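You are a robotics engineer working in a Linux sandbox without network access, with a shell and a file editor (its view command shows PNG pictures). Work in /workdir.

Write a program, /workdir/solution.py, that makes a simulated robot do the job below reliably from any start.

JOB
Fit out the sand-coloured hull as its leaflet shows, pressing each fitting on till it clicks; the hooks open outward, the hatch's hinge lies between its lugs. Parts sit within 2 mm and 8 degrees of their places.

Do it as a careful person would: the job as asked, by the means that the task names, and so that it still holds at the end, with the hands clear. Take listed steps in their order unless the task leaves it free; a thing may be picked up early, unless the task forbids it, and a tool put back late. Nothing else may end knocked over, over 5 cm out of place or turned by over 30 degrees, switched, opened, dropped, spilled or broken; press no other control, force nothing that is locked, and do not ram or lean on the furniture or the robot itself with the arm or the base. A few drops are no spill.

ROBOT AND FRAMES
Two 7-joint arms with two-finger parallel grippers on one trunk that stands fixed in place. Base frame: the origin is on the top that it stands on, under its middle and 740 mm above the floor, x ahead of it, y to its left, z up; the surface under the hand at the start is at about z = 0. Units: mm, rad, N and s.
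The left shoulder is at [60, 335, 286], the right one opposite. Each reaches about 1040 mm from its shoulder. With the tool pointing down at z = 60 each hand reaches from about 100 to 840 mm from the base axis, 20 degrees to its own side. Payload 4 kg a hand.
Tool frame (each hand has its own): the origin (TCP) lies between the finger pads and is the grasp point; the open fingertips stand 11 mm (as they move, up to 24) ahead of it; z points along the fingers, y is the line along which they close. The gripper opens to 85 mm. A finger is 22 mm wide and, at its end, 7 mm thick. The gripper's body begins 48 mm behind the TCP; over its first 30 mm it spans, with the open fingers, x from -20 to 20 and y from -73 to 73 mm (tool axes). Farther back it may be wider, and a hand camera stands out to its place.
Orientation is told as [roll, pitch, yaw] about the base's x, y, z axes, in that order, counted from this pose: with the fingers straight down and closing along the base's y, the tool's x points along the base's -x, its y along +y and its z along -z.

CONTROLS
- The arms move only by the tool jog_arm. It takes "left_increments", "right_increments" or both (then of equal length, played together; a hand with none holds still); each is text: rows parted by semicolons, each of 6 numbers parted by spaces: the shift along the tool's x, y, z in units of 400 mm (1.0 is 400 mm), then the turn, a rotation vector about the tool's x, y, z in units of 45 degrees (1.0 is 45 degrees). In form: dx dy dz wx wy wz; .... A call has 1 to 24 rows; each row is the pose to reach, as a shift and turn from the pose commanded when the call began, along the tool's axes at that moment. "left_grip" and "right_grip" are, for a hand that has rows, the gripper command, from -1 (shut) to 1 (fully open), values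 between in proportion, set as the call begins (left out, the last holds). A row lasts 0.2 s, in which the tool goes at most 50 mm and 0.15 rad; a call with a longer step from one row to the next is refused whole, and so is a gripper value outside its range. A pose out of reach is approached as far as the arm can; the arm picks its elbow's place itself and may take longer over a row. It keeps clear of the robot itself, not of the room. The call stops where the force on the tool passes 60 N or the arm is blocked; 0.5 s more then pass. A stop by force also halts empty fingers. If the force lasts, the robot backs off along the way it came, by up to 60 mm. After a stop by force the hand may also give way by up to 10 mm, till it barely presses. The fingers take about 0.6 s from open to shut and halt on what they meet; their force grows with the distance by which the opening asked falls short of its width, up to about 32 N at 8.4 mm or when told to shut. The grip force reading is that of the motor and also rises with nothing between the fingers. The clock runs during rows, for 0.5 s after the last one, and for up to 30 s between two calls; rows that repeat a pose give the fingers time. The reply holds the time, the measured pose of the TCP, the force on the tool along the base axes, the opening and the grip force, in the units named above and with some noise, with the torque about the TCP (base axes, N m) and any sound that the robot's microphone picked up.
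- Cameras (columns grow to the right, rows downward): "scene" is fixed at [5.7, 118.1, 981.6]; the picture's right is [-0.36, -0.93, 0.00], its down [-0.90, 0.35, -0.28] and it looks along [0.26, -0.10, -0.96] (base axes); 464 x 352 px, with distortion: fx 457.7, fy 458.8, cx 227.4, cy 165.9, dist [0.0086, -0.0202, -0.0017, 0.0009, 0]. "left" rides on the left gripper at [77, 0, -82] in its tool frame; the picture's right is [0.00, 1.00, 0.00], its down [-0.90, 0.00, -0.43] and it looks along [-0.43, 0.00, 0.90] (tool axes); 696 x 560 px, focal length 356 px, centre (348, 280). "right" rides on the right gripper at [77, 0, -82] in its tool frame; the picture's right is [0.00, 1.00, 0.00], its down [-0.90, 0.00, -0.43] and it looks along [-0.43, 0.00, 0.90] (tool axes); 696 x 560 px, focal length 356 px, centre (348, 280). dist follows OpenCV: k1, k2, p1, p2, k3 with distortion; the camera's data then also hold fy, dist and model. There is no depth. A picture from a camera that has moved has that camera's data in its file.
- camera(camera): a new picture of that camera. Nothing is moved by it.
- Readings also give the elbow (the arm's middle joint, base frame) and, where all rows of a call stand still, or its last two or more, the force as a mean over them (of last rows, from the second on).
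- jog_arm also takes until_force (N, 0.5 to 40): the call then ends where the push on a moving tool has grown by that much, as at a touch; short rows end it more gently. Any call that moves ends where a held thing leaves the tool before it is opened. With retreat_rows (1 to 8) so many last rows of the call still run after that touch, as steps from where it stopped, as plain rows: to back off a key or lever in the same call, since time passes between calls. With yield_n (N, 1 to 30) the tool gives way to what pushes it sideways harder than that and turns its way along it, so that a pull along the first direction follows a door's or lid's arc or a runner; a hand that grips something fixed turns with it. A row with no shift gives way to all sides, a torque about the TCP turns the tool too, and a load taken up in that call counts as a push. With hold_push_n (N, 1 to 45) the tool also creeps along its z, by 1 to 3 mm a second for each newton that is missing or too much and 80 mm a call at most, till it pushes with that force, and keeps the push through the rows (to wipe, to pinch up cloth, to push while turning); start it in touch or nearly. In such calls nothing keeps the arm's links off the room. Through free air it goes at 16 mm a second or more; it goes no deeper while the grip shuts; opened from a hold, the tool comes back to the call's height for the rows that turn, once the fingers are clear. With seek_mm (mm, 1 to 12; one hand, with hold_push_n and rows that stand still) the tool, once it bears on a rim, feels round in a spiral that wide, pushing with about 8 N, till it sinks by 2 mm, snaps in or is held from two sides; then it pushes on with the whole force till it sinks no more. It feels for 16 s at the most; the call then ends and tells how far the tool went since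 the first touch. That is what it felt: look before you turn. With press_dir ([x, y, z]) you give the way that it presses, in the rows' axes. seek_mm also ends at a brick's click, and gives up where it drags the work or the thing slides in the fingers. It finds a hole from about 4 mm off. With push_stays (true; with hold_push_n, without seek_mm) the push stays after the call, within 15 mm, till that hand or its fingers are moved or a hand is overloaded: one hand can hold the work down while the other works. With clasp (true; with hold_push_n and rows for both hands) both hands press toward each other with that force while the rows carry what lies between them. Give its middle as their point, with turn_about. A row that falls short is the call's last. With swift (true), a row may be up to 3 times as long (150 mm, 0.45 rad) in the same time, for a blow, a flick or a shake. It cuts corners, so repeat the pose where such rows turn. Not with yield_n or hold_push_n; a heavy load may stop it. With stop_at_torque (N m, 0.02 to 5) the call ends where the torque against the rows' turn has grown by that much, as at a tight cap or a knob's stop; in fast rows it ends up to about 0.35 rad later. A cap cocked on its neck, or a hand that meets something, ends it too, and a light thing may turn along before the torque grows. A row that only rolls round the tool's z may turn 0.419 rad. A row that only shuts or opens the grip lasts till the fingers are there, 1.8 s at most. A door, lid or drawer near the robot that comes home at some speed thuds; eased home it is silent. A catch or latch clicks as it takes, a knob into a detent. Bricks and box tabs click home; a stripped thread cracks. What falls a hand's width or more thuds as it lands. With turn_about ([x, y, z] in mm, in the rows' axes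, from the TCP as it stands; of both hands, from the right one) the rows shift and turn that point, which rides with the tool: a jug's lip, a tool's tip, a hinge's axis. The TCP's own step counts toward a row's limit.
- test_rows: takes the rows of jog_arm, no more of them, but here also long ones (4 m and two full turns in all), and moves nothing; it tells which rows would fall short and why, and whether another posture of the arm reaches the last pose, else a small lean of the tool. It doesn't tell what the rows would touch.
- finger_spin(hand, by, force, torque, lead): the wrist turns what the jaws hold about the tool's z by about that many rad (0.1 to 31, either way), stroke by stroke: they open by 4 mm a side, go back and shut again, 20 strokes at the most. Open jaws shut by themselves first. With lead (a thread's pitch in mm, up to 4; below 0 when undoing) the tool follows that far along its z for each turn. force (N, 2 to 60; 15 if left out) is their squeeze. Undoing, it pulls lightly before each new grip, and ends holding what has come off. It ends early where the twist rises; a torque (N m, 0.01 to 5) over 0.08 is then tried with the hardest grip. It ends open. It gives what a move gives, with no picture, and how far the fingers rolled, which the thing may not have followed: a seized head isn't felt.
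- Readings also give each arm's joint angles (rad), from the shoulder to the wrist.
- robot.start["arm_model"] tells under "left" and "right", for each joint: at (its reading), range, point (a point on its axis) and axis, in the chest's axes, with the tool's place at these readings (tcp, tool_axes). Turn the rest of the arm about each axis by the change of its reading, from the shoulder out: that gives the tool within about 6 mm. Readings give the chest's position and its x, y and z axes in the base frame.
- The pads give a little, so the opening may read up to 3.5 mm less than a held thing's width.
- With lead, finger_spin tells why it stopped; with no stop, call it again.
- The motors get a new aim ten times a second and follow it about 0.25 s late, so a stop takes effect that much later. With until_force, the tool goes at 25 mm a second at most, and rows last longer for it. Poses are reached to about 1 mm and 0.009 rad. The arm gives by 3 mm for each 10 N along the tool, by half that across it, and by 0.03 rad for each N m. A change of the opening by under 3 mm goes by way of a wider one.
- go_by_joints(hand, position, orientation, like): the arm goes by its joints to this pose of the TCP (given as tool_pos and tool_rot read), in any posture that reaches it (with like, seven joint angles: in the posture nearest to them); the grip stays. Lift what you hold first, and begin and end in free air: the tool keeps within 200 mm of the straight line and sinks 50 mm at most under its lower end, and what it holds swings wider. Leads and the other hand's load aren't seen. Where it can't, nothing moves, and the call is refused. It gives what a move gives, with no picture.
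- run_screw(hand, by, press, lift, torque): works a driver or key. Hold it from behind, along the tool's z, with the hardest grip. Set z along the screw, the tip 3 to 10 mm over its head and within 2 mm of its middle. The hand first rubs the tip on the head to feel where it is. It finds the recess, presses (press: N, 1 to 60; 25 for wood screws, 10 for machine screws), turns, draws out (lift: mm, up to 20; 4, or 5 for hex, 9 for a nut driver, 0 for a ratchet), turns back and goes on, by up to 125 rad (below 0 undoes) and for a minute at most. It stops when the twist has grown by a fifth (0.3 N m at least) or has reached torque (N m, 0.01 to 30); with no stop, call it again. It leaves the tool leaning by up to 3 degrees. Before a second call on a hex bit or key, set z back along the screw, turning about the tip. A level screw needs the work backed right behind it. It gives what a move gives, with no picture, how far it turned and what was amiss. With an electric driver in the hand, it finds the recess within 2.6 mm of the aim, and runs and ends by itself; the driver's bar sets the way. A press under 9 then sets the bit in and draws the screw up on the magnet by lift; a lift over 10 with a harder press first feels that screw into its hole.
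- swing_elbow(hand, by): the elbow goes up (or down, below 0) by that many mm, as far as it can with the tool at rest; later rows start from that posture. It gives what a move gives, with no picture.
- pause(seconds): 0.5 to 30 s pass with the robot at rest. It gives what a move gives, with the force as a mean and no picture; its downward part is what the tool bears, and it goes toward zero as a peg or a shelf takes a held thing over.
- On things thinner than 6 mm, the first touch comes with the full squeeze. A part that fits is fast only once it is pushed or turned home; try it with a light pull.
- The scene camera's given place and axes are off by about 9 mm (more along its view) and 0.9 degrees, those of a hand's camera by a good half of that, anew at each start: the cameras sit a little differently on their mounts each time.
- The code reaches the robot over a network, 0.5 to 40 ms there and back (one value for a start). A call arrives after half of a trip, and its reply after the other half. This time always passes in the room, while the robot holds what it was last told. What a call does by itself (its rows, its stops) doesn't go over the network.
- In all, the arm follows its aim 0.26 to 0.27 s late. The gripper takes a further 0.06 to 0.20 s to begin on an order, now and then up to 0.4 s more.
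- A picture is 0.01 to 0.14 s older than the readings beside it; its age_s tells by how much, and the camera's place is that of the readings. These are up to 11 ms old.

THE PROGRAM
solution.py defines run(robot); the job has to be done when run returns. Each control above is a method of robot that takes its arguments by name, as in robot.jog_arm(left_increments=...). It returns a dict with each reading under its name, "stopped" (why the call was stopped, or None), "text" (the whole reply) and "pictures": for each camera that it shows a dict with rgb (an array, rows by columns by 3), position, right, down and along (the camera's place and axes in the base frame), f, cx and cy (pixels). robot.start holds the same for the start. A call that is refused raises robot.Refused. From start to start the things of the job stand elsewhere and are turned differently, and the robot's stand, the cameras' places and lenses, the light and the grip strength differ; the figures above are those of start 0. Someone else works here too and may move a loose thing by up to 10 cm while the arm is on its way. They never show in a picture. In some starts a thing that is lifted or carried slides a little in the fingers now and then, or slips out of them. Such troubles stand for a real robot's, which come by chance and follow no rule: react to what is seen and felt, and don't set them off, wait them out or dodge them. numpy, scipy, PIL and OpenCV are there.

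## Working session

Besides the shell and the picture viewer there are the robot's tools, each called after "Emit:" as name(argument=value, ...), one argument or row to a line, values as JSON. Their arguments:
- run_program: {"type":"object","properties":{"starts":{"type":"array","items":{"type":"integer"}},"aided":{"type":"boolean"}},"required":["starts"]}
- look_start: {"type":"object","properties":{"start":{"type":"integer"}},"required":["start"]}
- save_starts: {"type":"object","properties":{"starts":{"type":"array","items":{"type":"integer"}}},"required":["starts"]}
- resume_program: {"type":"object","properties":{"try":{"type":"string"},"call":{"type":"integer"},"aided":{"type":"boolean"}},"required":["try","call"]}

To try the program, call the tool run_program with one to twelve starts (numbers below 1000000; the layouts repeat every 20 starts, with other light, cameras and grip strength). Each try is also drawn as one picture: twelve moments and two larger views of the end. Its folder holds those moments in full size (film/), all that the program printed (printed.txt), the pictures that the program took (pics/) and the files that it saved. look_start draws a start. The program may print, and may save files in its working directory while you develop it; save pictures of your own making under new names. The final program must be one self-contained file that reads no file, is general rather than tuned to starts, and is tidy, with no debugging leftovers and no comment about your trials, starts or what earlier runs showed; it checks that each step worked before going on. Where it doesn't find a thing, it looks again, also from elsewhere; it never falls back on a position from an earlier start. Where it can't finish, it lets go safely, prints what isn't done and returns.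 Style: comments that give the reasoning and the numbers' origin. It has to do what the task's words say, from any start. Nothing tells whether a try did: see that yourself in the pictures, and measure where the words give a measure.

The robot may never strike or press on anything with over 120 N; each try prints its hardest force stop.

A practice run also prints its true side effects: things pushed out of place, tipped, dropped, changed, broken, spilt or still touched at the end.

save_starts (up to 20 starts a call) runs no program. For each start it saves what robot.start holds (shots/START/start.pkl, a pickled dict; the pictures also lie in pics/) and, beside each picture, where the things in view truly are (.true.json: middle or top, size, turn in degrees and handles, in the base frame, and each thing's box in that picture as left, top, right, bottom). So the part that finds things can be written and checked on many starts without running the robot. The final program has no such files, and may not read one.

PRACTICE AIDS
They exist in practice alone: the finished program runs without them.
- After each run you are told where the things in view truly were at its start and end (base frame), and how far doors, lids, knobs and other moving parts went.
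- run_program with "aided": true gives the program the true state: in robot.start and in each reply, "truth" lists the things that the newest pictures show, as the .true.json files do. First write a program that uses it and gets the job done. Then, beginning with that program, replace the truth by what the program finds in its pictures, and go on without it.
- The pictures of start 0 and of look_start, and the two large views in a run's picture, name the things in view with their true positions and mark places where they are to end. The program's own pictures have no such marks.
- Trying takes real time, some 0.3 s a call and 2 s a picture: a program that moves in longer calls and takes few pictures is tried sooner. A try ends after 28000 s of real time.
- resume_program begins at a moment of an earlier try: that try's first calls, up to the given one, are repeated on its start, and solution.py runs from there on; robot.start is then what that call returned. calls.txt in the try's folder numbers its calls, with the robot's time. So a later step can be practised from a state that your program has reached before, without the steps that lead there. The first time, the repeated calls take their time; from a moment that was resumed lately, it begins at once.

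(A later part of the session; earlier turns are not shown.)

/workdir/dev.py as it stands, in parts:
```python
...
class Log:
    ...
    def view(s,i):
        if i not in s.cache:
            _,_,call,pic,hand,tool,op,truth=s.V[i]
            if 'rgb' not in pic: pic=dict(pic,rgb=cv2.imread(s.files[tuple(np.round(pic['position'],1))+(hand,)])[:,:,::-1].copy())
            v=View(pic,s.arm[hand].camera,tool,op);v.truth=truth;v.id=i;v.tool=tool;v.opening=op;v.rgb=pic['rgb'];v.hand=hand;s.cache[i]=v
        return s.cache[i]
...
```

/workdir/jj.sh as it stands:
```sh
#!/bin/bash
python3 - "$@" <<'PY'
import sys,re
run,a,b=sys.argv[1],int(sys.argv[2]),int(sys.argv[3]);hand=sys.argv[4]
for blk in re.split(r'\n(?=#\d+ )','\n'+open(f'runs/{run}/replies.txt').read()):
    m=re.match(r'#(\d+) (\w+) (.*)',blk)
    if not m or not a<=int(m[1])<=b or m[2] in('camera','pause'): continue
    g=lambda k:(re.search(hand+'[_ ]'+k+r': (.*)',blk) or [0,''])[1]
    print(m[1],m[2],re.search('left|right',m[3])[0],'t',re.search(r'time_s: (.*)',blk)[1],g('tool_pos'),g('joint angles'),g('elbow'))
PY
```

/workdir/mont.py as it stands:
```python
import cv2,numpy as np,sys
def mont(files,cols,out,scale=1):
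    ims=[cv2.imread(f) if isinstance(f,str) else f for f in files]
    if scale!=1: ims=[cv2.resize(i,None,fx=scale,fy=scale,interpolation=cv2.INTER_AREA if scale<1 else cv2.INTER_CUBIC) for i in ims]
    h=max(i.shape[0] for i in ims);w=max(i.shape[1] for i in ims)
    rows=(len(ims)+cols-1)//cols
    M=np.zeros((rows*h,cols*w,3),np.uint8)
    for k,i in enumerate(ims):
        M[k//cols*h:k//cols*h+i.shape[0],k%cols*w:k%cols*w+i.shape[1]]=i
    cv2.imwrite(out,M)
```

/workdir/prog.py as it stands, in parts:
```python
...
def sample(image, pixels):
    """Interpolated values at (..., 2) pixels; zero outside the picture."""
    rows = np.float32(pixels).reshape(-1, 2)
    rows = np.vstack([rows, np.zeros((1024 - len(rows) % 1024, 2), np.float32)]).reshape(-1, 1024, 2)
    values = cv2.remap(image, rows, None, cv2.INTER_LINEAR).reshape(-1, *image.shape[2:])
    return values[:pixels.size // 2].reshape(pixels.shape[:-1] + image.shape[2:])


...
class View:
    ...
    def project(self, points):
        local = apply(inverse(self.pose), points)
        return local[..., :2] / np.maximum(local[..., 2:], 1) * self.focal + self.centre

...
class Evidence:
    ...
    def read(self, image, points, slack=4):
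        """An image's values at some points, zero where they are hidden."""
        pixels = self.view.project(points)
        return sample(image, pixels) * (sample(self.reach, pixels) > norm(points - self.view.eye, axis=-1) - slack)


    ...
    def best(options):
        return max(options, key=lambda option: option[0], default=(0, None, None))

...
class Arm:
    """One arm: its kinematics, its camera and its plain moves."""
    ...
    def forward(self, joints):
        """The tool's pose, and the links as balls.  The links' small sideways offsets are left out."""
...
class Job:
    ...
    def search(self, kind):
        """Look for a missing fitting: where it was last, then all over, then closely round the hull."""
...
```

View /workdir/v/a.png

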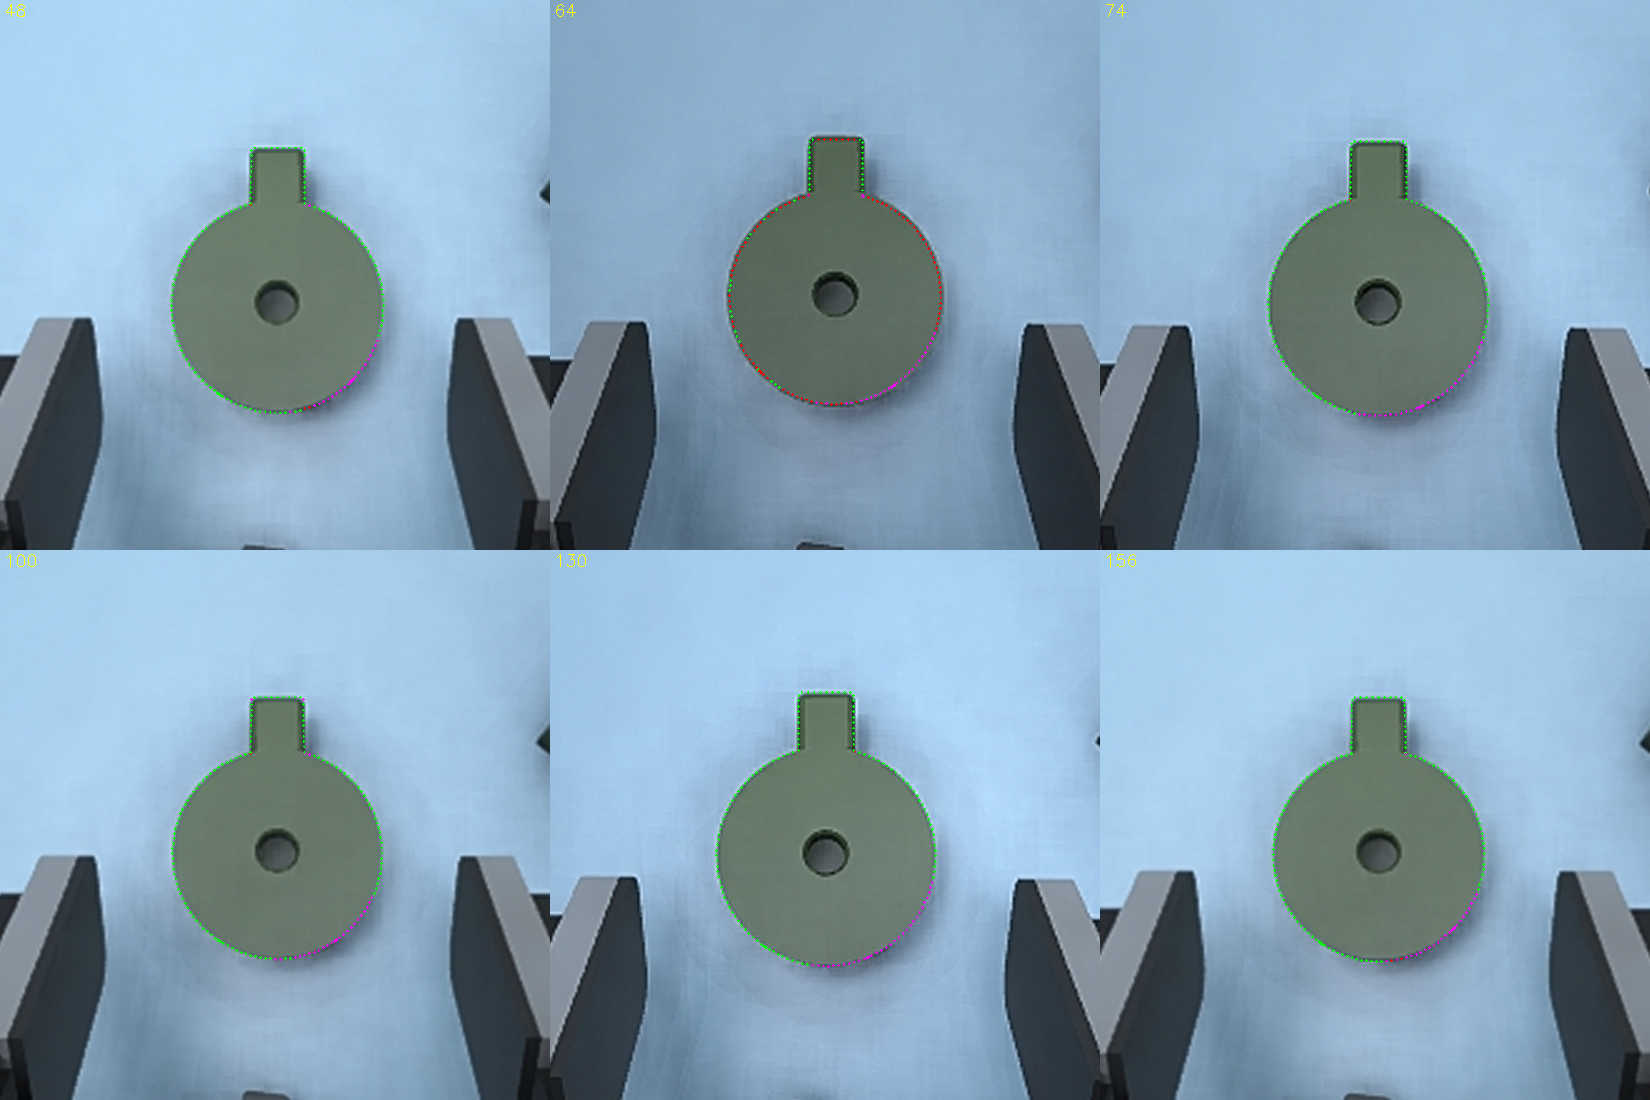

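```bash
cd /workdir; ./jj.sh 028_start112 340 346 left; ./jj.sh 028_start112 534 540 left;  ./jj.sh 028_start112 178 182 left; grep -l "leant" runs/*/replies.txt; grep -h "leant" runs/*/trace.txt | cut -c1-150; grep -A22 "^#341 " runs/028_start112/replies.txt | tail -5 | cut -c1-400; ls runs/028_start112 runs/028_start112/film; python3 - <<'E'
from dev import *
L=Log('028_start112')
for i in (48,64,130):
    v=L.view(i);u=v.project(np.array([[221.+8,65,11],[221-8,65,11],[221,65+8,11],[221,65-8,11]]));r,g,b=sample(v.image,u).T;l=(r+g+b)/3
    print(l,(r-g)/(l+.06),(b-g)/(l+.06))
E
```

```text
340 go_by_joints left t 798.7 [604.6, 241.0, 526.3] [0.183, 0.073, 0.04, 1.344, -0.031, 0.979, -0.351] [92.1, 329.2, 707.1]
341 go_by_joints left t 808.4 [302.2, 94.4, 115.5] [-0.098, 0.656, -0.407, 2.08, -0.576, 0.84, 2.597] [313.9, 361.3, 621.2]
342 jog_arm left t 809.5 [302.1, 94.4, 115.4] [-0.098, 0.656, -0.407, 2.08, -0.576, 0.84, 2.595] [313.9, 361.3, 621.2]
343 go_by_joints left t 816.0 [419.5, 94.5, 188.0] [0.707, 0.572, -0.016, 1.522, 0.209, 1.3, 0.595] [238.0, 185.2, 639.0]
346 go_by_joints left t 824.0 [388.8, 131.3, 187.5] [0.557, 0.161, -0.054, 2.182, 0.185, 0.506, 2.735] [122.4, 301.8, 702.1]
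534 go_by_joints right t 1345.5 [586.3, 266.5, 667.2] [0.255, -0.003, 0.145, 1.103, -0.014, 1.101, -0.881] [60.9, 336.2, 709.2]
535 jog_arm left t 1346.7 [586.3, 266.5, 667.2] [0.26, -0.003, 0.141, 1.103, 0.002, 1.101, -0.897] [60.9, 336.2, 709.2]
536 go_by_joints left t 1348.6 [603.9, 239.5, 526.1] [0.253, 0.07, 0.108, 1.349, -0.026, 0.976, -0.496] [91.4, 324.1, 705.5]
537 go_by_joints left t 1357.8 [304.5, 93.0, 115.9] [-0.161, 0.677, -0.494, 2.08, -0.531, 0.803, 2.52] [316.9, 377.8, 615.7]
538 jog_arm left t 1359.0 [304.4, 93.1, 115.5] [-0.162, 0.677, -0.494, 2.082, -0.531, 0.801, 2.52] [316.9, 377.8, 615.7]
539 go_by_joints left t 1366.0 [428.0, 98.4, 188.1] [0.639, 0.618, -0.007, 1.436, 0.124, 1.381, 0.361] [258.7, 189.7, 630.2]
178 jog_arm left t 359.1 [219.1, 61.0, 99.1] [1.285, 0.489, 0.03, 2.079, 0.305, 0.81, 0.613] [122.1, 142.0, 658.0]
179 go_by_joints left t 362.6 [204.3, 105.7, 74.5] [0.646, 0.578, -0.211, 2.107, -0.093, 0.81, 1.532] [248.7, 197.4, 637.0]
180 go_by_joints left t 366.1 [245.9, 85.3, 99.1] [0.079, 0.654, -0.347, 2.14, -0.562, 0.813, 2.541] [314.6, 316.9, 619.9]
181 go_by_joints left t 367.3 [245.5, 84.9, 48.1] [0.072, 0.803, -0.361, 2.15, -0.572, 0.67, 2.613] [359.3, 316.1, 577.6]
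runs/024_start14/replies.txt
runs/024_start17/replies.txt
runs/024_start6/replies.txt
runs/024_start9/replies.txt
runs/028_start112/replies.txt
[1190]    >> go_by_joints the left upper arm leant on something, up to 46 N
[2226]    >> go_by_joints the left upper arm leant on something, up to 25 N
[2227]    >> jog_arm the left upper arm leant on something, up to 24 N
[2229]    >> jog_arm the left upper arm leant on something, up to 85 N
[2230]    >> jog_arm the left upper arm leant on something, up to 65 N
[413]    >> jog_arm the left upper arm leant on something, up to 62 N
[414]    >> jog_arm the left upper arm leant on something, up to 66 N
[1148]    >> jog_arm the left upper arm leant on something, up to 87 N
[1279]    >> go_by_joints the left upper arm leant on something, up to 55 N
[341]    >> go_by_joints the left upper arm leant on something, up to 70 N
[537]    >> go_by_joints the left upper arm leant on something, up to 63 N
[538]    >> jog_arm the left upper arm leant on something, up to 6 N
[539]    >> go_by_joints the left upper arm leant on something, up to 6 N
the left upper arm leant on something, up to 70 N
chest position: [-0.2, -0.0, 285.7]
chest axes: [[1.0, 0.0, 0.0], [0.0, 1.0, 0.0], [0.0, 0.0, 1.0]]
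hardest press of base, trunk or arm so far: 70 N
stops so far: 1
runs/028_start112:
calls.txt
film
film.png
pics
printed.txt
replies.txt
solution.py
trace.txt
views.pkl

runs/028_start112/film:
00_0s.png
01_66s.png
02_164s.png
03_239s.png
04_387s.png
05_620s.png
06_966s.png
07_1262s.png
08_1562s.png
09_1827s.png
10_2248s.png
11_2641s.png
[0.54 0.55 0.55 0.55] [-0.1  -0.11 -0.1  -0.1 ] [-0.13 -0.16 -0.13 -0.15]
[0.57 0.57 0.6  0.56] [-0.09 -0.11 -0.09 -0.11] [-0.13 -0.17 -0.13 -0.17]
[0.58 0.58 0.6  0.57] [-0.09 -0.11 -0.1  -0.11] [-0.13 -0.16 -0.13 -0.17]
```

```bash
cd /workdir; cat > lean.py <<'E'
import re,glob,numpy as np
for d in sorted(glob.glob('runs/0[1-9]*')):
    try: R=open(d+'/replies.txt').read();T=open(d+'/trace.txt').read()
    except Exception: continue
    h=re.search(r'study.*?hull \[(.*?)\]',T)
    if not h: continue
    hull=np.array(h[1].split(),float);best=None
    for blk in re.split(r'\n(?=#\d+ )','\n'+R):
        m=re.match(r'#(\d+) (\w+)',blk);e=re.search(r'left_elbow: (.*)',blk)
        if not m or not e: continue
        el=np.array(eval(e[1]));q=re.search(r'left_joint angles: (.*)',blk)[1]
        if 'leant' in blk: print(d[5:],m[1],m[2],'hull',hull[:2].round(),'elbow',el,q,re.search(r'the \w+ [\w ]+ leant.*',blk)[0][4:60])
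        elif el[0]>200 and (best is None or el[1]>best[1]): best=el
    print('   free',d[5:],hull[:2].round(),best)
E
python3 lean.py
```

```text
   free 016_start0 [414.  65.] [238.1 225.9 650.4]
   free 017_start0 [414.  65.] [229.8 322.8 670.7]
   free 018_start1 [415. 115.] [235.5 402.3 658.5]
   free 018_start10 [415. 264.] [206.  412.9 671.2]
   free 018_start11 [415.  64.] [219.5 355.9 673.4]
   free 018_start18 [415.  64.] [200.5 325.3 682.6]
   free 018_start19 [415.  65.] [201.4 329.1 680.9]
   free 018_start4 [415.  64.] [222.7 339.5 673.4]
   free 018_start5 [415.  65.] [226.7 352.9 675.4]
   free 021_start12 [415.  64.] [331.6 369.4 608.9]
   free 021_start13 [415. 164.] [256.3 394.4 649.9]
   free 021_start15 [415.  64.] [264.3 363.  654.6]
   free 021_start16 [315.  64.] [202.3 354.7 682.1]
   free 021_start2 [415. 115.] [321.9 385.  610.8]
   free 021_start3 [415.  65.] [249.6 342.8 660.5]
   free 021_start6 [415.  64.] [205.3 325.2 681.3]
   free 021_start7 [415.  64.] [203.  325.3 681.2]
   free 023_start13 [414. 164.] [392.4 466.3 503. ]
024_start14 1190 go_by_joints hull [415.  64.] elbow [249.3 363.7 659.4] [-0.14, 0.478, -0.33, 2.009, 0.276, 0.66, 2.716] left upper arm leant on something, up to 46 N
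   free 024_start14 [415.  64.] [249.3 363.7 659.4]
024_start17 2226 go_by_joints hull [415.  64.] elbow [272.9 376.5 645.9] [-0.19, 0.552, -0.457, 2.061, 0.419, 0.618, 2.59] left upper arm leant on something, up to 25 N
024_start17 2227 jog_arm hull [415.  64.] elbow [299.3 371.5 629.8] [-0.148, 0.623, -0.396, 2.091, 0.483, 0.517, 2.532] left upper arm leant on something, up to 24 N
024_start17 2229 jog_arm hull [415.  64.] elbow [299.4 378.1 626.4] [-0.168, 0.627, -0.4, 2.087, 0.494, 0.517, 2.555] left upper arm leant on something, up to 85 N
024_start17 2230 jog_arm hull [415.  64.] elbow [290.6 363.6 635.4] [-0.115, 0.595, -0.346, 2.079, 0.382, 0.534, 2.66] left upper arm leant on something, up to 65 N
   free 024_start17 [415.  64.] [301.9 368.4 630.5]
024_start6 413 jog_arm hull [415.  64.] elbow [246.7 377.4 656.2] [-0.208, 0.483, -0.11, 2.403, 0.204, 0.257, 1.501] left upper arm leant on something, up to 62 N
024_start6 414 jog_arm hull [415.  64.] elbow [237.6 366.  662.7] [-0.171, 0.447, -0.127, 2.398, 0.19, 0.302, 1.468] left upper arm leant on something, up to 66 N
024_start6 1148 jog_arm hull [415.  64.] elbow [305.  365.6 626.7] [-0.12, 0.63, -0.356, 1.969, 0.372, 0.604, 2.672] left upper arm leant on something, up to 87 N
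   free 024_start6 [415.  64.] [281.5 372.4 638.9]
   free 024_start7 [415.  64.] [264.  366.4 651.4]
   free 024_start8 [415.  64.] [218.6 359.3 676. ]
024_start9 1279 go_by_joints hull [415.  65.] elbow [258.1 363.7 654.6] [-0.133, 0.504, -0.335, 1.901, 0.286, 0.719, 2.505] left upper arm leant on something, up to 55 N
   free 024_start9 [415.  65.] [258.1 363.7 654.6]
   free 025_start101 [415. 115.] [276.5 376.7 642.9]
   free 025_start102 [415. 115.] [251.4 404.5 652.8]
   free 025_start103 [415.  64.] [213.1 335.1 678.2]
   free 025_start110 [415. 264.] [219.6 460.3 656.2]
   free 025_start111 [415.  64.] [381.5 351.5 557.8]
   free 025_start118 [415.  64.] [221.  359.1 673.7]
   free 028_start104 [415.  64.] [240.8 240.2 654.8]
   free 028_start105 [415.  64.] [202.  301.4 680.1]
   free 028_start107 [415.  65.] [201.8 342.5 682.1]
028_start112 341 go_by_joints hull [415.  65.] elbow [313.9 361.3 621.2] [-0.098, 0.656, -0.407, 2.08, -0.576, 0.84, 2.597] left upper arm leant on something, up to 70 N
028_start112 537 go_by_joints hull [415.  65.] elbow [316.9 377.8 615.7] [-0.161, 0.677, -0.494, 2.08, -0.531, 0.803, 2.52] left upper arm leant on something, up to 63 N
028_start112 538 jog_arm hull [415.  65.] elbow [316.9 377.8 615.7] [-0.162, 0.677, -0.494, 2.082, -0.531, 0.801, 2.52] left upper arm leant on something, up to 6 N
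028_start112 539 go_by_joints hull [415.  65.] elbow [258.7 189.7 630.2] [0.639, 0.618, -0.007, 1.436, 0.124, 1.381, 0.361] left upper arm leant on something, up to 6 N
   free 028_start112 [415.  65.] [313.9 361.3 621.2]
   free 028_start130 [415. 264.] [206.3 466.7 655.7]
   free 028_start138 [415.  64.] [233.6 283.2 666.7]
```

```bash
cd /workdir; cat > lean2.py <<'E'
import re,glob,numpy as np
np.set_printoptions(suppress=True,precision=2,linewidth=200)
rows=[];drift=[]
from prog import *
A=Arm(None,'left')
for d in sorted(glob.glob('runs/0[1-9]*')):
    try: R=open(d+'/replies.txt').read();T=open(d+'/trace.txt').read()
    except Exception: continue
    h=re.search(r'study.*?hull \[(.*?)\]',T)
    if not h: continue
    hull=np.array(h[1].split(),float);planned=None
    for blk in re.split(r'\n(?=#\d+ )','\n'+R):
        m=re.match(r'#(\d+) (\w+) (.*)',blk);e=re.search(r'left_elbow: (.*)',blk)
        if not m or not e or 'left' not in m[3] or m[2]=='camera': continue
        el=np.array(eval(e[1]));q=np.array(eval(re.search(r'left_joint angles: (.*)',blk)[1]))
        l=re.search(r"'like': (\[.*?\])",m[3])
        if l: planned=A.forward(np.array(eval(l[1])))[1][3,:3]
        rows.append([*el,el[1]-hull[1],'leant' in blk,*q[:4],*(el-A.forward(q)[1][3,:3])])
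        if planned is not None: drift.append([m[2]=='jog_arm',el[1]-planned[1]])
r=np.array(rows);print(r[np.argsort(-r[:,3])][:40])
dr=np.array(drift)
for k in (0,1): print(k,np.percentile(dr[dr[:,0]==k,1],[0,.1,1,50,99,99.9,100]))
E
python3 lean2.py
```

```text
[[-44.7  379.1  690.   314.91   0.     0.37  -0.28  -0.23   2.37   2.21   7.63  -0.67]
 [-43.1  378.8  690.3  314.43   0.     0.39  -0.27  -0.22   2.37   0.21   5.97  -1.17]
 [-45.7  378.8  693.4  314.42   0.     0.39  -0.27  -0.21   2.37  -0.34   5.62   2.5 ]
 [-45.4  378.6  690.8  314.33   0.     0.39  -0.27  -0.21   2.37   0.04   5.63  -0.1 ]
 [-45.4  378.6  689.8  314.26   0.     0.39  -0.27  -0.21   2.38  -0.04   5.42  -1.1 ]
 [-41.5  378.3  691.5  314.16   0.     0.39  -0.27  -0.21   2.37   3.23   5.74   0.37]
 [-44.4  378.8  687.   314.03   0.     0.39  -0.27  -0.21   2.37   0.74   5.09  -3.9 ]
 [-43.5  378.5  690.7  313.85   0.     0.39  -0.27  -0.22   2.38   1.86   5.32  -0.2 ]
 [-41.9  378.1  690.6  313.76   0.     0.38  -0.27  -0.22   2.37   2.84   6.63  -0.64]
 [299.4  378.1  626.4  313.65   1.    -0.17   0.63  -0.4    2.09  -4.02   6.82  -0.16]
 [-38.4  377.5  691.2  313.28   0.     0.39  -0.27  -0.23   2.37   4.41   5.6   -0.49]
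 [246.7  377.4  656.2  313.13   1.    -0.21   0.48  -0.11   2.4   -4.52   7.04  -2.26]
 [316.9  377.8  615.7  313.03   1.    -0.16   0.68  -0.49   2.08  -3.3    5.54   1.91]
 [316.9  377.8  615.7  313.03   1.    -0.16   0.68  -0.49   2.08  -3.26   5.28   1.91]
 [-45.1  377.7  689.5  312.96   0.     0.37  -0.27  -0.23   2.37   0.89   6.1   -1.4 ]
 [-44.5  377.   691.2  312.81   0.     0.39  -0.27  -0.21   2.37   0.86   3.82   0.3 ]
 [-41.9  376.7  693.6  312.57   0.     0.39  -0.26  -0.22   2.37  -0.17   5.36   1.58]
 [272.9  376.5  645.9  312.05   1.    -0.19   0.55  -0.46   2.06  -3.79   4.83   1.8 ]
 [-44.9  376.2  694.8  311.47   0.     0.37  -0.27  -0.24   2.37   0.58   5.53   3.67]
 [-43.5  375.8  688.7  311.46   0.     0.38  -0.27  -0.22   2.37   1.7    4.39  -2.43]
 [-43.2  375.7  691.6  311.25   0.     0.37  -0.27  -0.23   2.37   1.74   4.76   0.36]
 [-44.3  375.1  691.9  310.97   0.     0.37  -0.27  -0.22   2.37   0.64   4.16   0.66]
 [ 11.5  372.6  703.9  308.18   0.     0.64  -0.15  -0.29   2.33   1.05   5.94   1.84]
 [281.5  372.4  638.9  308.13   0.    -0.15   0.57  -0.4    1.94  -3.66   7.91  -0.72]
 [281.5  372.4  638.9  308.13   0.    -0.15   0.57  -0.4    1.94  -3.66   7.91  -0.72]
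 [290.   372.2  638.6  307.93   0.    -0.16   0.58  -0.45   1.92   0.49   5.87   1.97]
 [299.3  371.5  629.8  307.05   1.    -0.15   0.62  -0.4    2.09  -3.54   5.29   2.25]
 [-48.2  371.   690.2  306.73   0.     0.29  -0.28  -0.29   2.37   1.58   7.88  -0.47]
 [ 23.5  370.9  703.4  306.72   0.     0.76  -0.12   0.     2.33   1.37   5.2    0.03]
 [  5.1  371.1  703.5  306.68   0.     0.57  -0.15  -0.35   2.33  -2.79   7.41   1.5 ]
 [ 44.6  370.2  705.3  306.01   0.     1.05  -0.1   -0.01   2.3    5.22   4.08   0.76]
 [ 42.7  370.1  703.4  305.97   0.     1.03  -0.1   -0.03   2.3    4.08   4.42  -1.14]
 [ 44.   370.4  703.5  305.91   0.     1.04  -0.1   -0.02   2.3    5.55   3.85  -0.96]
 [ 10.2  370.3  702.7  305.88   0.     0.6   -0.15  -0.33   2.33   2.82   4.38   0.95]
 [262.4  370.1  653.9  305.83   0.    -0.16   0.51  -0.05   2.4    0.46   6.68   0.44]
 [262.4  370.1  653.9  305.83   0.    -0.16   0.51  -0.05   2.4    0.46   6.68   0.44]
 [ 29.7  370.   703.8  305.78   0.     0.77  -0.12   0.02   2.32   6.     5.08   0.23]
 [ 42.6  370.3  705.2  305.57   0.     1.04  -0.1   -0.03   2.3    3.09   5.56   0.54]
 [ 43.3  369.8  702.1  305.46   0.     1.04  -0.1   -0.02   2.3    5.28   2.53  -2.27]
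 [ 29.9  369.9  703.7  305.44   0.     0.78  -0.12   0.02   2.32   5.82   4.58   0.13]]
0 [-40.41 -29.16  -8.26   4.22  29.92  43.09 118.27]
1 [-42.31 -37.33 -25.16   3.18  37.61 109.65 132.55]
```

```bash
cd /workdir && wc -l src/* && cat build.sh ed.py && cat src/a_geometry.py src/b_models.py
```

```text
  193 src/a_geometry.py
  183 src/b_models.py
  431 src/c_vision.py
  280 src/d_arm.py
  149 src/e_plan.py
  607 src/f_job.py
 1843 total
#!/bin/bash
# build.sh [harness files...]: concatenates the program (and dev harness) into solution.py
cat src/[a-f]_*.py > prog.py
cat prog.py "$@" > solution.py
def sub(f,a,b,n=1):
    f={'A':'src/a_geometry.py','B':'src/b_models.py','C':'src/c_vision.py','D':'src/d_arm.py','E':'src/e_plan.py','F':'src/f_job.py'}.get(f,f)
    s=open(f).read();assert s.count(a)>=1,(f,a);assert n==0 or s.count(a)==1,('many',f,a);open(f,'w').write(s.replace(a,b))
def between(f,a,b,new):
    """replace from the start of a up to (not including) b"""
    f={'A':'src/a_geometry.py','B':'src/b_models.py','C':'src/c_vision.py','D':'src/d_arm.py','E':'src/e_plan.py','F':'src/f_job.py'}.get(f,f)
    s=open(f).read();i=s.index(a);j=s.index(b,i) if b else len(s);open(f,'w').write(s[:i]+new+s[j:])
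"""Fit out the sand-coloured hull as its leaflet shows.

Everything is modelled as a few convex solids.  The same solids are matched to
the hand cameras' pictures to find poses, and are kept clear of when grasps and
paths are planned.  Each fitting goes round one loop until it is seen on its
place and was heard to click: look, pick up, measure it in the fingers, press
it on, look again.  A fitting that lies badly, was moved or fell is simply met
again by the next look.

Units are mm, rad, N and s.  A pose is a 4 x 4 matrix.
"""
import contextlib
import functools
import itertools
import re
from dataclasses import dataclass

import cv2
import numpy as np
from scipy import ndimage, stats
from scipy.spatial import ConvexHull
from scipy.spatial.transform import Rotation

# ------------------------------------------------------------------- geometry

X, Y, Z = np.eye(3)
DEG = np.pi / 180
norm = np.linalg.norm
inverse = np.linalg.inv


def unit(v):
    return v / (norm(v, axis=-1, keepdims=True) + 1e-12)


def ramp(value, zero, one):
    """A soft threshold: 0 at `zero`, rising to 1 at `one`."""
    return np.clip((value - zero) / (one - zero), 0, 1)


def turn(vector):
    return Rotation.from_rotvec(vector).as_matrix()


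def frame(position=(0, 0, 0), axes=np.eye(3)):
    pose = np.eye(4)
    pose[:3, :3], pose[:3, 3] = axes, position
    return pose


def apply(pose, points):
    return np.asarray(points, float) @ pose[:3, :3].T + pose[:3, 3]


def nudged(pose, step):
    """The pose shifted by step[:3] and turned about its own origin by step[3:]."""
    return frame(pose[:3, 3] + step[:3], turn(step[3:]) @ pose[:3, :3])


def difference(pose, origin):
    """The step that `nudged` needs to get from `origin` to `pose`."""
    spin = Rotation.from_matrix(pose[:3, :3] @ origin[:3, :3].T).as_rotvec()
    return np.r_[pose[:3, 3] - origin[:3, 3], spin]


def aligned(a, b):
    """The smallest rotation that lays direction a on direction b."""
    return Rotation.align_vectors([b], [a])[0].as_matrix()


def grid(*axes):
    return np.stack(np.meshgrid(*axes, indexing="ij"), -1).reshape(-1, len(axes)).astype(float)


def box(x0, x1, y0, y1, z0, z1):
    return grid([x0, x1], [y0, y1], [z0, z1])


def block(x, y, half_x, half_y, z0, z1):
    return box(x - half_x, x + half_x, y - half_y, y + half_y, z0, z1)


def filled(corners, step):
    """Points that fill the bounding box of some corners, at most `step` apart."""
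    spans = zip(corners.min(0), corners.max(0))
    return grid(*[np.linspace(a, b, int(np.ceil((b - a) / step)) + 1) for a, b in spans])


def prism(x0, x1, profile):
    """A (y, z) profile drawn out along x."""
    return np.array([[x, y, z] for x in (x0, x1) for y, z in profile], float)


def turned(x, y, *rings):
    """An upright round body from (radius, height) rings."""
    a = np.arange(32) * np.pi / 16
    return np.vstack([np.c_[x + r * np.cos(a), y + r * np.sin(a), np.full(32, z)] for r, z in rings])


class Solid:
    """A convex piece of something, with its colour."""

    def __init__(self, colour, corners, planes=None):
        if planes is None:
            planes = np.unique(ConvexHull(corners).equations.round(6), axis=0)
        self.colour, self.corners, self.planes = colour, corners, planes
        self.low, self.high = corners.min(0), corners.max(0)
        self.ball = (*(self.low + self.high) / 2, norm(self.high - self.low) / 2)

    def moved(self, pose):
        normals = self.planes[:, :3] @ pose[:3, :3].T
        planes = np.c_[normals, self.planes[:, 3] - normals @ pose[:3, 3]]
        return Solid(self.colour, apply(pose, self.corners), planes)

    def distance(self, points):
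        """Signed distance; beside an edge it comes out a little short, the safe side."""
        return (points @ self.planes[:, :3].T + self.planes[:, 3]).max(1)


def cast(solids, eye, rays):
    """How far each unit ray runs from the eye, and which solid it meets (-1: none)."""
    reach, met = np.full(len(rays), np.inf), np.full(len(rays), -1)
    spheres = np.reshape([solid.ball for solid in solids], (-1, 4)) - [*eye, 0]
    tangent = (spheres[:, :3] ** 2).sum(1) - spheres[:, 3] ** 2
    grazed = spheres[:, :3] @ rays.T > np.where(tangent > 0, np.sqrt(abs(tangent)), -np.inf)[:, None]
    for i in np.flatnonzero(grazed.any(1)):  # only rays through a solid's bounding sphere need its planes
        near, planes = np.flatnonzero(grazed[i]), solids[i].planes
        slope = planes[:, :3] @ rays[near].T + 1e-12
        t = -(planes[:, :3] @ eye + planes[:, 3])[:, None] / slope
        enter, leave = np.where(slope < 0, t, -np.inf).max(0), np.where(slope > 0, t, np.inf).min(0)
        hit = (enter > 0) & (enter < leave) & (enter < reach[near])
        reach[near[hit]], met[near[hit]] = enter[hit], i
    return reach, met


class Obstacles:
    """Solids to keep clear of."""

    def __init__(self, solids):
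        self.solids = solids
        self.low, self.high = np.array([s.low for s in solids]), np.array([s.high for s in solids])

    def gap(self, balls, enough=25.0):
        """The least distance of balls (x, y, z, radius) from the solids, up to `enough`."""
        centres, radii = balls[:, :3], balls[:, 3]
        low, high = (centres - radii[:, None]).min(0), (centres + radii[:, None]).max(0)
        apart = np.maximum(self.low - high, low - self.high).max(1)
        for i in np.argsort(apart):
            if apart[i] >= enough:
                break
            enough = min(enough, (self.solids[i].distance(centres) - radii).min())
        return enough


def balls(points, radius=0.0):
    return np.c_[points, np.broadcast_to(radius, len(points))]


def carried(pose, cloud):
    return np.c_[apply(pose, cloud[:, :3]), cloud[:, 3]]


class Shape:
    """Solids that make up one thing, with points 1 mm apart on their edges.

    Only the edges of `traced` are true enough to measure by; `bulk` just hides
    things and stands in the way.
    """

    def __init__(self, traced, bulk=()):
        self.solids = [Solid(colour, corners) for colour, corners in (*traced, *bulk)]
        self.corners = np.vstack([s.corners for s in self.solids])
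        self.middle = (self.corners.min(0) + self.corners.max(0)) / 2
        self.radius = norm(self.corners - self.middle, axis=1).max()
        rows = []
        for index, (_, corners) in enumerate(traced):
            hull = ConvexHull(corners)
            normals = hull.equations[:, :3]
            for i, j in itertools.product(range(len(normals)), range(3)):
                other = hull.neighbors[i, j]
                if other > i and normals[i] @ normals[other] < 0.9999:
                    a, b = corners[np.delete(hull.simplices[i], j)]
                    count = max(1, round(norm(b - a)))
                    rows += [[*(a + (b - a) * (k + 0.5) / count), *(b - a), *normals[i], *normals[other], index]
                             for k in range(count)]
        rows = np.array(rows).reshape(-1, 13)
        self.spots, self.along, self.face1, self.face2 = np.split(rows[:, :12], 4, axis=1)
        self.owner = rows[:, 12].astype(int)

    def at(self, pose):
        return [solid.moved(pose) for solid in self.solids]


# ------------------------------------------------------- the kit and its bench
# All sizes are measured on the things themselves, from close pictures.


def hull_shape():
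    """The hull on its cradle.  Origin: on the table under its middle; y runs to the box end."""
    traced = [("sand", prism(-42.69, 42.69, [(-130.7, 45.4), (-107.9, 51.5), (132.2, 51.5), (135.4, 45.7)])),
              ("sand", box(-21.74, 21.74, 130, 169.06, 12, 30.7))]  # the deck, and the box's shelf
    bulk = [("dark", box(-42, 42, -146, -128, 12, 42)), ("sand", box(-42, 42, -120, 138, 12, 41)),
            ("sand", box(-42, 42, -153, -145, 12, 20)), ("sand", turned(0, -124.62, (10, 44), (10, 52))),
            ("sand", box(-23, 23, -51, 3, 50, 52.5)), ("sand", turned(0, 57.5, (20, 50), (20, 52.5))),
            ("metal", box(-76, 76, -190, 184, 0, 8))]
    track = [(-147.6, 22), (-147.6, 35), (-137, 48.5), (-98, 63.5), (98, 63.5), (134, 48.5), (144, 36), (144, 22),
             (130, 8), (-130, 8)]
    for s in (-1, 1):
        traced += [("sand", block(16 * s, -160.05, 7.84, 7.84, 14, 32.5))]  # hook socket
        traced += [("sand", block(52 * s, y, 11.32, 6.24, 12, 23.4)) for y in (-161.6, 152.6)]  # flap sockets
        bulk += [("dark", prism(44.8 * s, 61 * s, track)), ("sand", box(5.2 * s, 9.5 * s, 78, 88, 51, 58)),
                 ("sand", box(44 * s, 60 * s, -155, -146, 12, 22)), ("sand", box(44 * s, 60 * s, 138, 148, 12, 20)),
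                 ("sand", box(25 * s, 38 * s, -152, -144, 20, 36)), ("sand", box(25 * s, 30 * s, 136, 143, 20, 36))]
        bulk += [("white", block(67 * s, y, 4, 15, 8, 16)) for y in (-88, 85)]  # the cradle's stops
        bulk += [("white", block(52 * s, y, 8, 4, 8, 16)) for y in (-173, 171)]
    for x, y, foot, top in ((0, -124.62, 52, 61.6), (0, -38.53, 52.75, 59.6), (0, -10.5, 52.75, 59.6),
                            (0, 57.51, 52.9, 59.65), (11, 157.57, 30.7, 37.5), (-11, 157.57, 30.7, 37.5)):
        traced += [("pin", turned(x, y, (2.9, foot), (2.9, top - 1.6), (1.75, top)))]
    return Shape(traced, bulk)


def hook_shape():
    """Peg, flange, shank and the bend in six pieces; it opens toward +x."""
    solids = [("dark", block(0, 0, 4, 4, 0, 8)), ("red", box(-6.75, 7, -5.9, 5.9, 7.7, 10.5)),
              ("red", box(-6.5, 0, -4, 4, 10.5, 27.5))]
    for start in np.linspace(np.pi, -15 * DEG, 7)[:-1]:
        arc = [(r, start - part * 32.5 * DEG) for r in (4.3, 10.5) for part in (0, 0.5, 1)]
        solids += [("red", np.array([[4 + r * np.cos(a), y, 27.5 + r * np.sin(a)] for r, a in arc for y in (-4, 4)]))]
    return Shape(solids)


class Kind:
    """One kind of fitting.  Its origin is under its foot, with z up as it sits on the hull.

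    pinches: (closing direction, width, a point for each mm2 midway between the faces gripped)
    stands:  the directions that may point down when it is set on the table
    twins:   how many turns about z leave it looking the same
    flips:   (axis, count) of the turns that leave only its outline much the same
    marks:   what tells those apart: (spot, its normal, step to plain ground, +1 if dark or -1 if plain)
    entry:   how far above its seat it first meets the pin or socket
    """

    def __init__(self, name, colours, shape, pinches, stands, twins, flips, entry, marks=()):
        self.name, self.colours, self.shape, self.pinches = name, colours, shape, pinches
        self.stands, self.entry, self.marks = stands, entry, marks
        self.twins = [frame(axes=turn(Z * 2 * np.pi * i / twins)) for i in range(twins)]
        rolls = [turn(flips[0] * 2 * np.pi * i / flips[1]) for i in range(flips[1])]
        self.flips = [frame(shape.middle - axes @ shape.middle, axes) for axes in rolls]
        self.cloud = balls(shape.spots[::3])

    def lying(self, down):
        """Its pose on the table with this direction down and its middle over the origin."""
        axes = aligned(down, -Z)
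        return frame(-axes @ self.shape.middle * [1, 1, 0] + Z * (self.shape.corners @ unit(down)).max(), axes)


def patch(*bounds):
    return filled(box(*bounds), 1.0)


def across(angles, width, height):
    """Pinches across a round body."""
    return [(turn(Z * a * DEG) @ Y, width, patch(-1.5, 1.5, 0, 0, 0, height) @ turn(Z * a * DEG).T) for a in angles]


def squarely(x, y, z):
    """The three pinches of a block of this size."""
    return [(Y, y, patch(-x / 2, x / 2, 0, 0, 0, z)), (X, x, patch(0, 0, -y / 2, y / 2, 0, z)),
            (Z, z, patch(-x / 2, x / 2, -y / 2, y / 2, z / 2, z / 2))]


def holes(*places):
    return [((x, y, 0.5), -Z, 6.5 * X, 1) for x, y in places]


def straps():
    """The box's two straps run over its lid and end 2 mm short of its underside."""
    spots = [((s * 11, z), s * X, 1 if z > 2 else -1) for s in (-1, 1) for z in (0.8, 6, 12, 20.5)]
    spots += [((x, 22), Z, 1) for x in (-10, -5, 5, 10)] + [((x, 0), -Z, -1) for x in (-9.5, -6, 6, 9.5)]
    return [((x, y, z), normal, 4.5 * Y, dark) for (x, z), normal, dark in spots for y in (-11, 11)]


ANY_FACE = [-Z, X, -X, Y, -Y, Z]
PLATE = Kind("armour plate", ("green", "dark"), Shape([("green", block(0, 0, 25.9, 21.9, 0, 9))]),
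             squarely(52, 44, 9), ANY_FACE, twins=2, flips=(X, 2), entry=8, marks=holes((14, 0), (-14, 0)))
HATCH = Kind("hatch cover", ("green", "dark"),
             Shape([("green", turned(0, 0, (18, 0), (18, 9), (8, 11))), ("green", box(-27.7, -17, -4.7, 4.7, 0.2, 8.8))]),
             across((0, 25, -25, 45, -45), 36, 9) + [(Z, 11, patch(-6, 6, -6, 6, 5.5, 5.5))],
             [-Z, -X, Z], twins=1, flips=(X, 2), entry=8, marks=holes((0, 0)))
WHEEL = Kind("spare wheel", ("green", "dark"),
             Shape([("green", turned(0, 0, (14, 0), (15, 1.2), (15, 12.3), (14.2, 13)))],
                   [("green", turned(0, 0, (4.5, 12), (4.5, 14)))]),
             across(range(0, 180, 30), 30, 13) + [(Z, 14, patch(-3, 3, -3, 3, 7, 7))],
             [-Z, *(turn(Z * a * DEG) @ X for a in range(0, 360, 30)), Z], twins=12, flips=(X, 2), entry=10, marks=holes((0, 0)))
BOX = Kind("stowage box", ("green", "dark"), Shape([("green", block(0, 0, 10.9, 19.9, 0, 22))]),
           squarely(22, 40, 22), ANY_FACE, twins=2, flips=(Y, 4), entry=8, marks=straps())
HOOK = Kind("tow hook", ("red", "dark"), hook_shape(),
            [(Y, 8, np.vstack([patch(-6.5, -0.5, 0, 0, 12, 31), patch(-2.5, 10.5, 0, 0, 32, 37)])),
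             (X, 21, patch(4, 4, -4, 4, 25, 30)), (Z, 38, patch(1.5, 4.5, -4, 4, 19, 19))],
            [-Z, -X, Y + 0.07 * Z, -Y + 0.07 * Z],  # on its side, the flange props it up by 4 degrees
            twins=1, flips=(X, 1), entry=9)
FLAP = Kind("mud flap", ("dark",),
            Shape([("dark", block(0, 0, 2.15, 10.9, 7.5, 37)), ("dark", block(0, 0, 2.2, 7.5, 0.2, 7.5))]),
            [(Y, 22, patch(-2, 2, 0, 0, 8, 37)), (X, 4.6, patch(0, 0, -11, 11, 8, 37)),
             (Z, 37, patch(-2, 2, -7, 7, 18.5, 18.5))], [-Z, X, -X], twins=2, flips=(X, 2), entry=8)
KINDS = (PLATE, HATCH, WHEEL, BOX, HOOK, FLAP)

# The leaflet's steps in their order, with each seat in the hull's frame.  The
# quarter turn puts the hatch's hinge toward its lugs and the hooks' mouths outward.
STEPS = [(kind, frame(place, turn(-Z * np.pi / 2))) for kind, place in (
    (PLATE, (0, -24.52, 52)), (HATCH, (0, 57.51, 52)), (WHEEL, (0, -124.62, 52)), (BOX, (0, 157.57, 30)),
    (HOOK, (16, -160.05, 24)), (HOOK, (-16, -160.05, 24)),
    (FLAP, (52, -161.6, 16)), (FLAP, (-52, -161.6, 16)), (FLAP, (52, 152.6, 16)), (FLAP, (-52, 152.6, 16)))]

HULL = hull_shape()
RACK = Shape([("white", block(0, 0, 23.9, 110, 4.7, 5))],  # its shaded sides look like the table
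             [("metal", block(0, 0, 23.8, 109.9, 0, 4.7))] +
             [("white", block(0, y, 11.3, 7.8, 5, 15)) for y in range(-90, 91, 36)])

# Generous bounds, in the hull's frame, of what shares the bench and must be left alone: the
# other kit's loose wheels, the other kit itself, and the wall beyond the box end.
NEIGHBOURS = Shape([], [("any", box(-176, 92, -431, -308, 0, 24)), ("any", box(130, 500, -900, -300, 0, 300)),
                        ("any", box(-250, 500, -900, -450, 0, 170)), ("any", box(-900, 600, 380, 500, 0, 1500))])
# A fingertip stalls beside a track's end at the box end, although nothing is to be seen there.
GUARDS = Shape([], [("any", prism(38 * s, 68 * s, [(124, 8), (144, 22), (144, 36), (134, 48.5), (124, 48.5)]))
                    for s in (-1, 1)])

# In the base frame: the table top, the trunk with its foot plate, and the arms' columns.  The table is
# set a little low, since the fingertips must come right down to it for a flap that lies flat.
TABLE = Solid("table", box(-300, 1000, -900, 1000, -50, -0.8))
TRUNK = [Solid("any", turned(0, 0, (47, 0), (47, 1000))), Solid("any", box(0, 66, -28, 28, 70, 110))]
COLUMNS = {hand: Solid("any", turned(60, y, (58, 0), (58, 330))) for hand, y in (("left", 330), ("right", -330))}


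def leaflet(foot=80, slope=0, span=(-310, 310)):
    """The bound of the leaflet, in the hull's frame.  It leans back from a line behind the cradle."""
    profile = ((0, 0), (175, 275), (420, 275), (420, 0))
    return Solid("any", np.array([[foot + slope * y + x, y, z] for x, z in profile for y in span], float))


def tip_lead(opening):
    """How far the fingertips stand ahead of the TCP; the linkage swings them forward as it shuts."""
    return np.interp(opening, [0, 13, 30, 51, 68, 85], [24.1, 24.1, 23.6, 20.8, 16.8, 11])


def finger_solids(opening):
    """What the hand's own camera sees of it, in the tool frame."""
    half, tip = opening / 2, tip_lead(opening)
    solids = [box(-22, 22, -45, 45, -100, -47)]
    for s in (-1, 1):
        solids += [box(-11, 11, s * half, s * (half + 7), tip - 38, tip),
                   box(-8, 8, s * (half + 7), s * (half + 14), tip - 45, tip - 6),
                   np.vstack([box(-19, 19, s * half, s * (half + 32), tip - 55, tip - 39),
                              box(-19, 19, s * 8, s * (half + 36), -70, -60)])]
    return [Solid("finger", corners) for corners in solids]


# The hand as balls, in the tool frame.  One finger is given from its pad's face and tip.
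FINGER = np.vstack([balls(grid(np.linspace(-11, 11, 7), [0, 7], [0, -3.5, -7, -11, -16, -22, -29, -37])),
                    balls(grid(np.linspace(-11, 11, 7), [3.5], [0])),
                    balls(grid([-7, -2.3, 2.3, 7], [13], [-6.5, -11, -16, -22, -29, -37])),
                    balls(grid([-11, 0, 11], [8, 16, 25], [-49, -60]), 8)])
PALM = np.vstack([balls(grid([0], np.linspace(-52, 52, 7), [-69, -85]), 22),  # the body
                  balls(grid([0], [0], [-105, -135]), 46),
                  balls(grid([70, 81, 92], [-7, 7], [-91, -110]), 11),  # the camera
                  balls(grid([-43], [-12, 12], [-96, -112]), 15),
                  balls(grid([60], [-36, 0, 36], [-155]), 28)])  # the wrist's module


def hand_cloud(opening):
    tip = np.array([0, opening / 2, tip_lead(opening)])
    coupler = np.linspace(tip + [0, 26, -51], [0, 58, -68], 5)  # the link from its knuckle to the body
    finger = np.vstack([FINGER + [*tip, 0], balls(coupler - 7 * X, 8), balls(coupler + 7 * X, 8)])
    return np.vstack([finger, finger * [1, -1, 1, 1], PALM])
```

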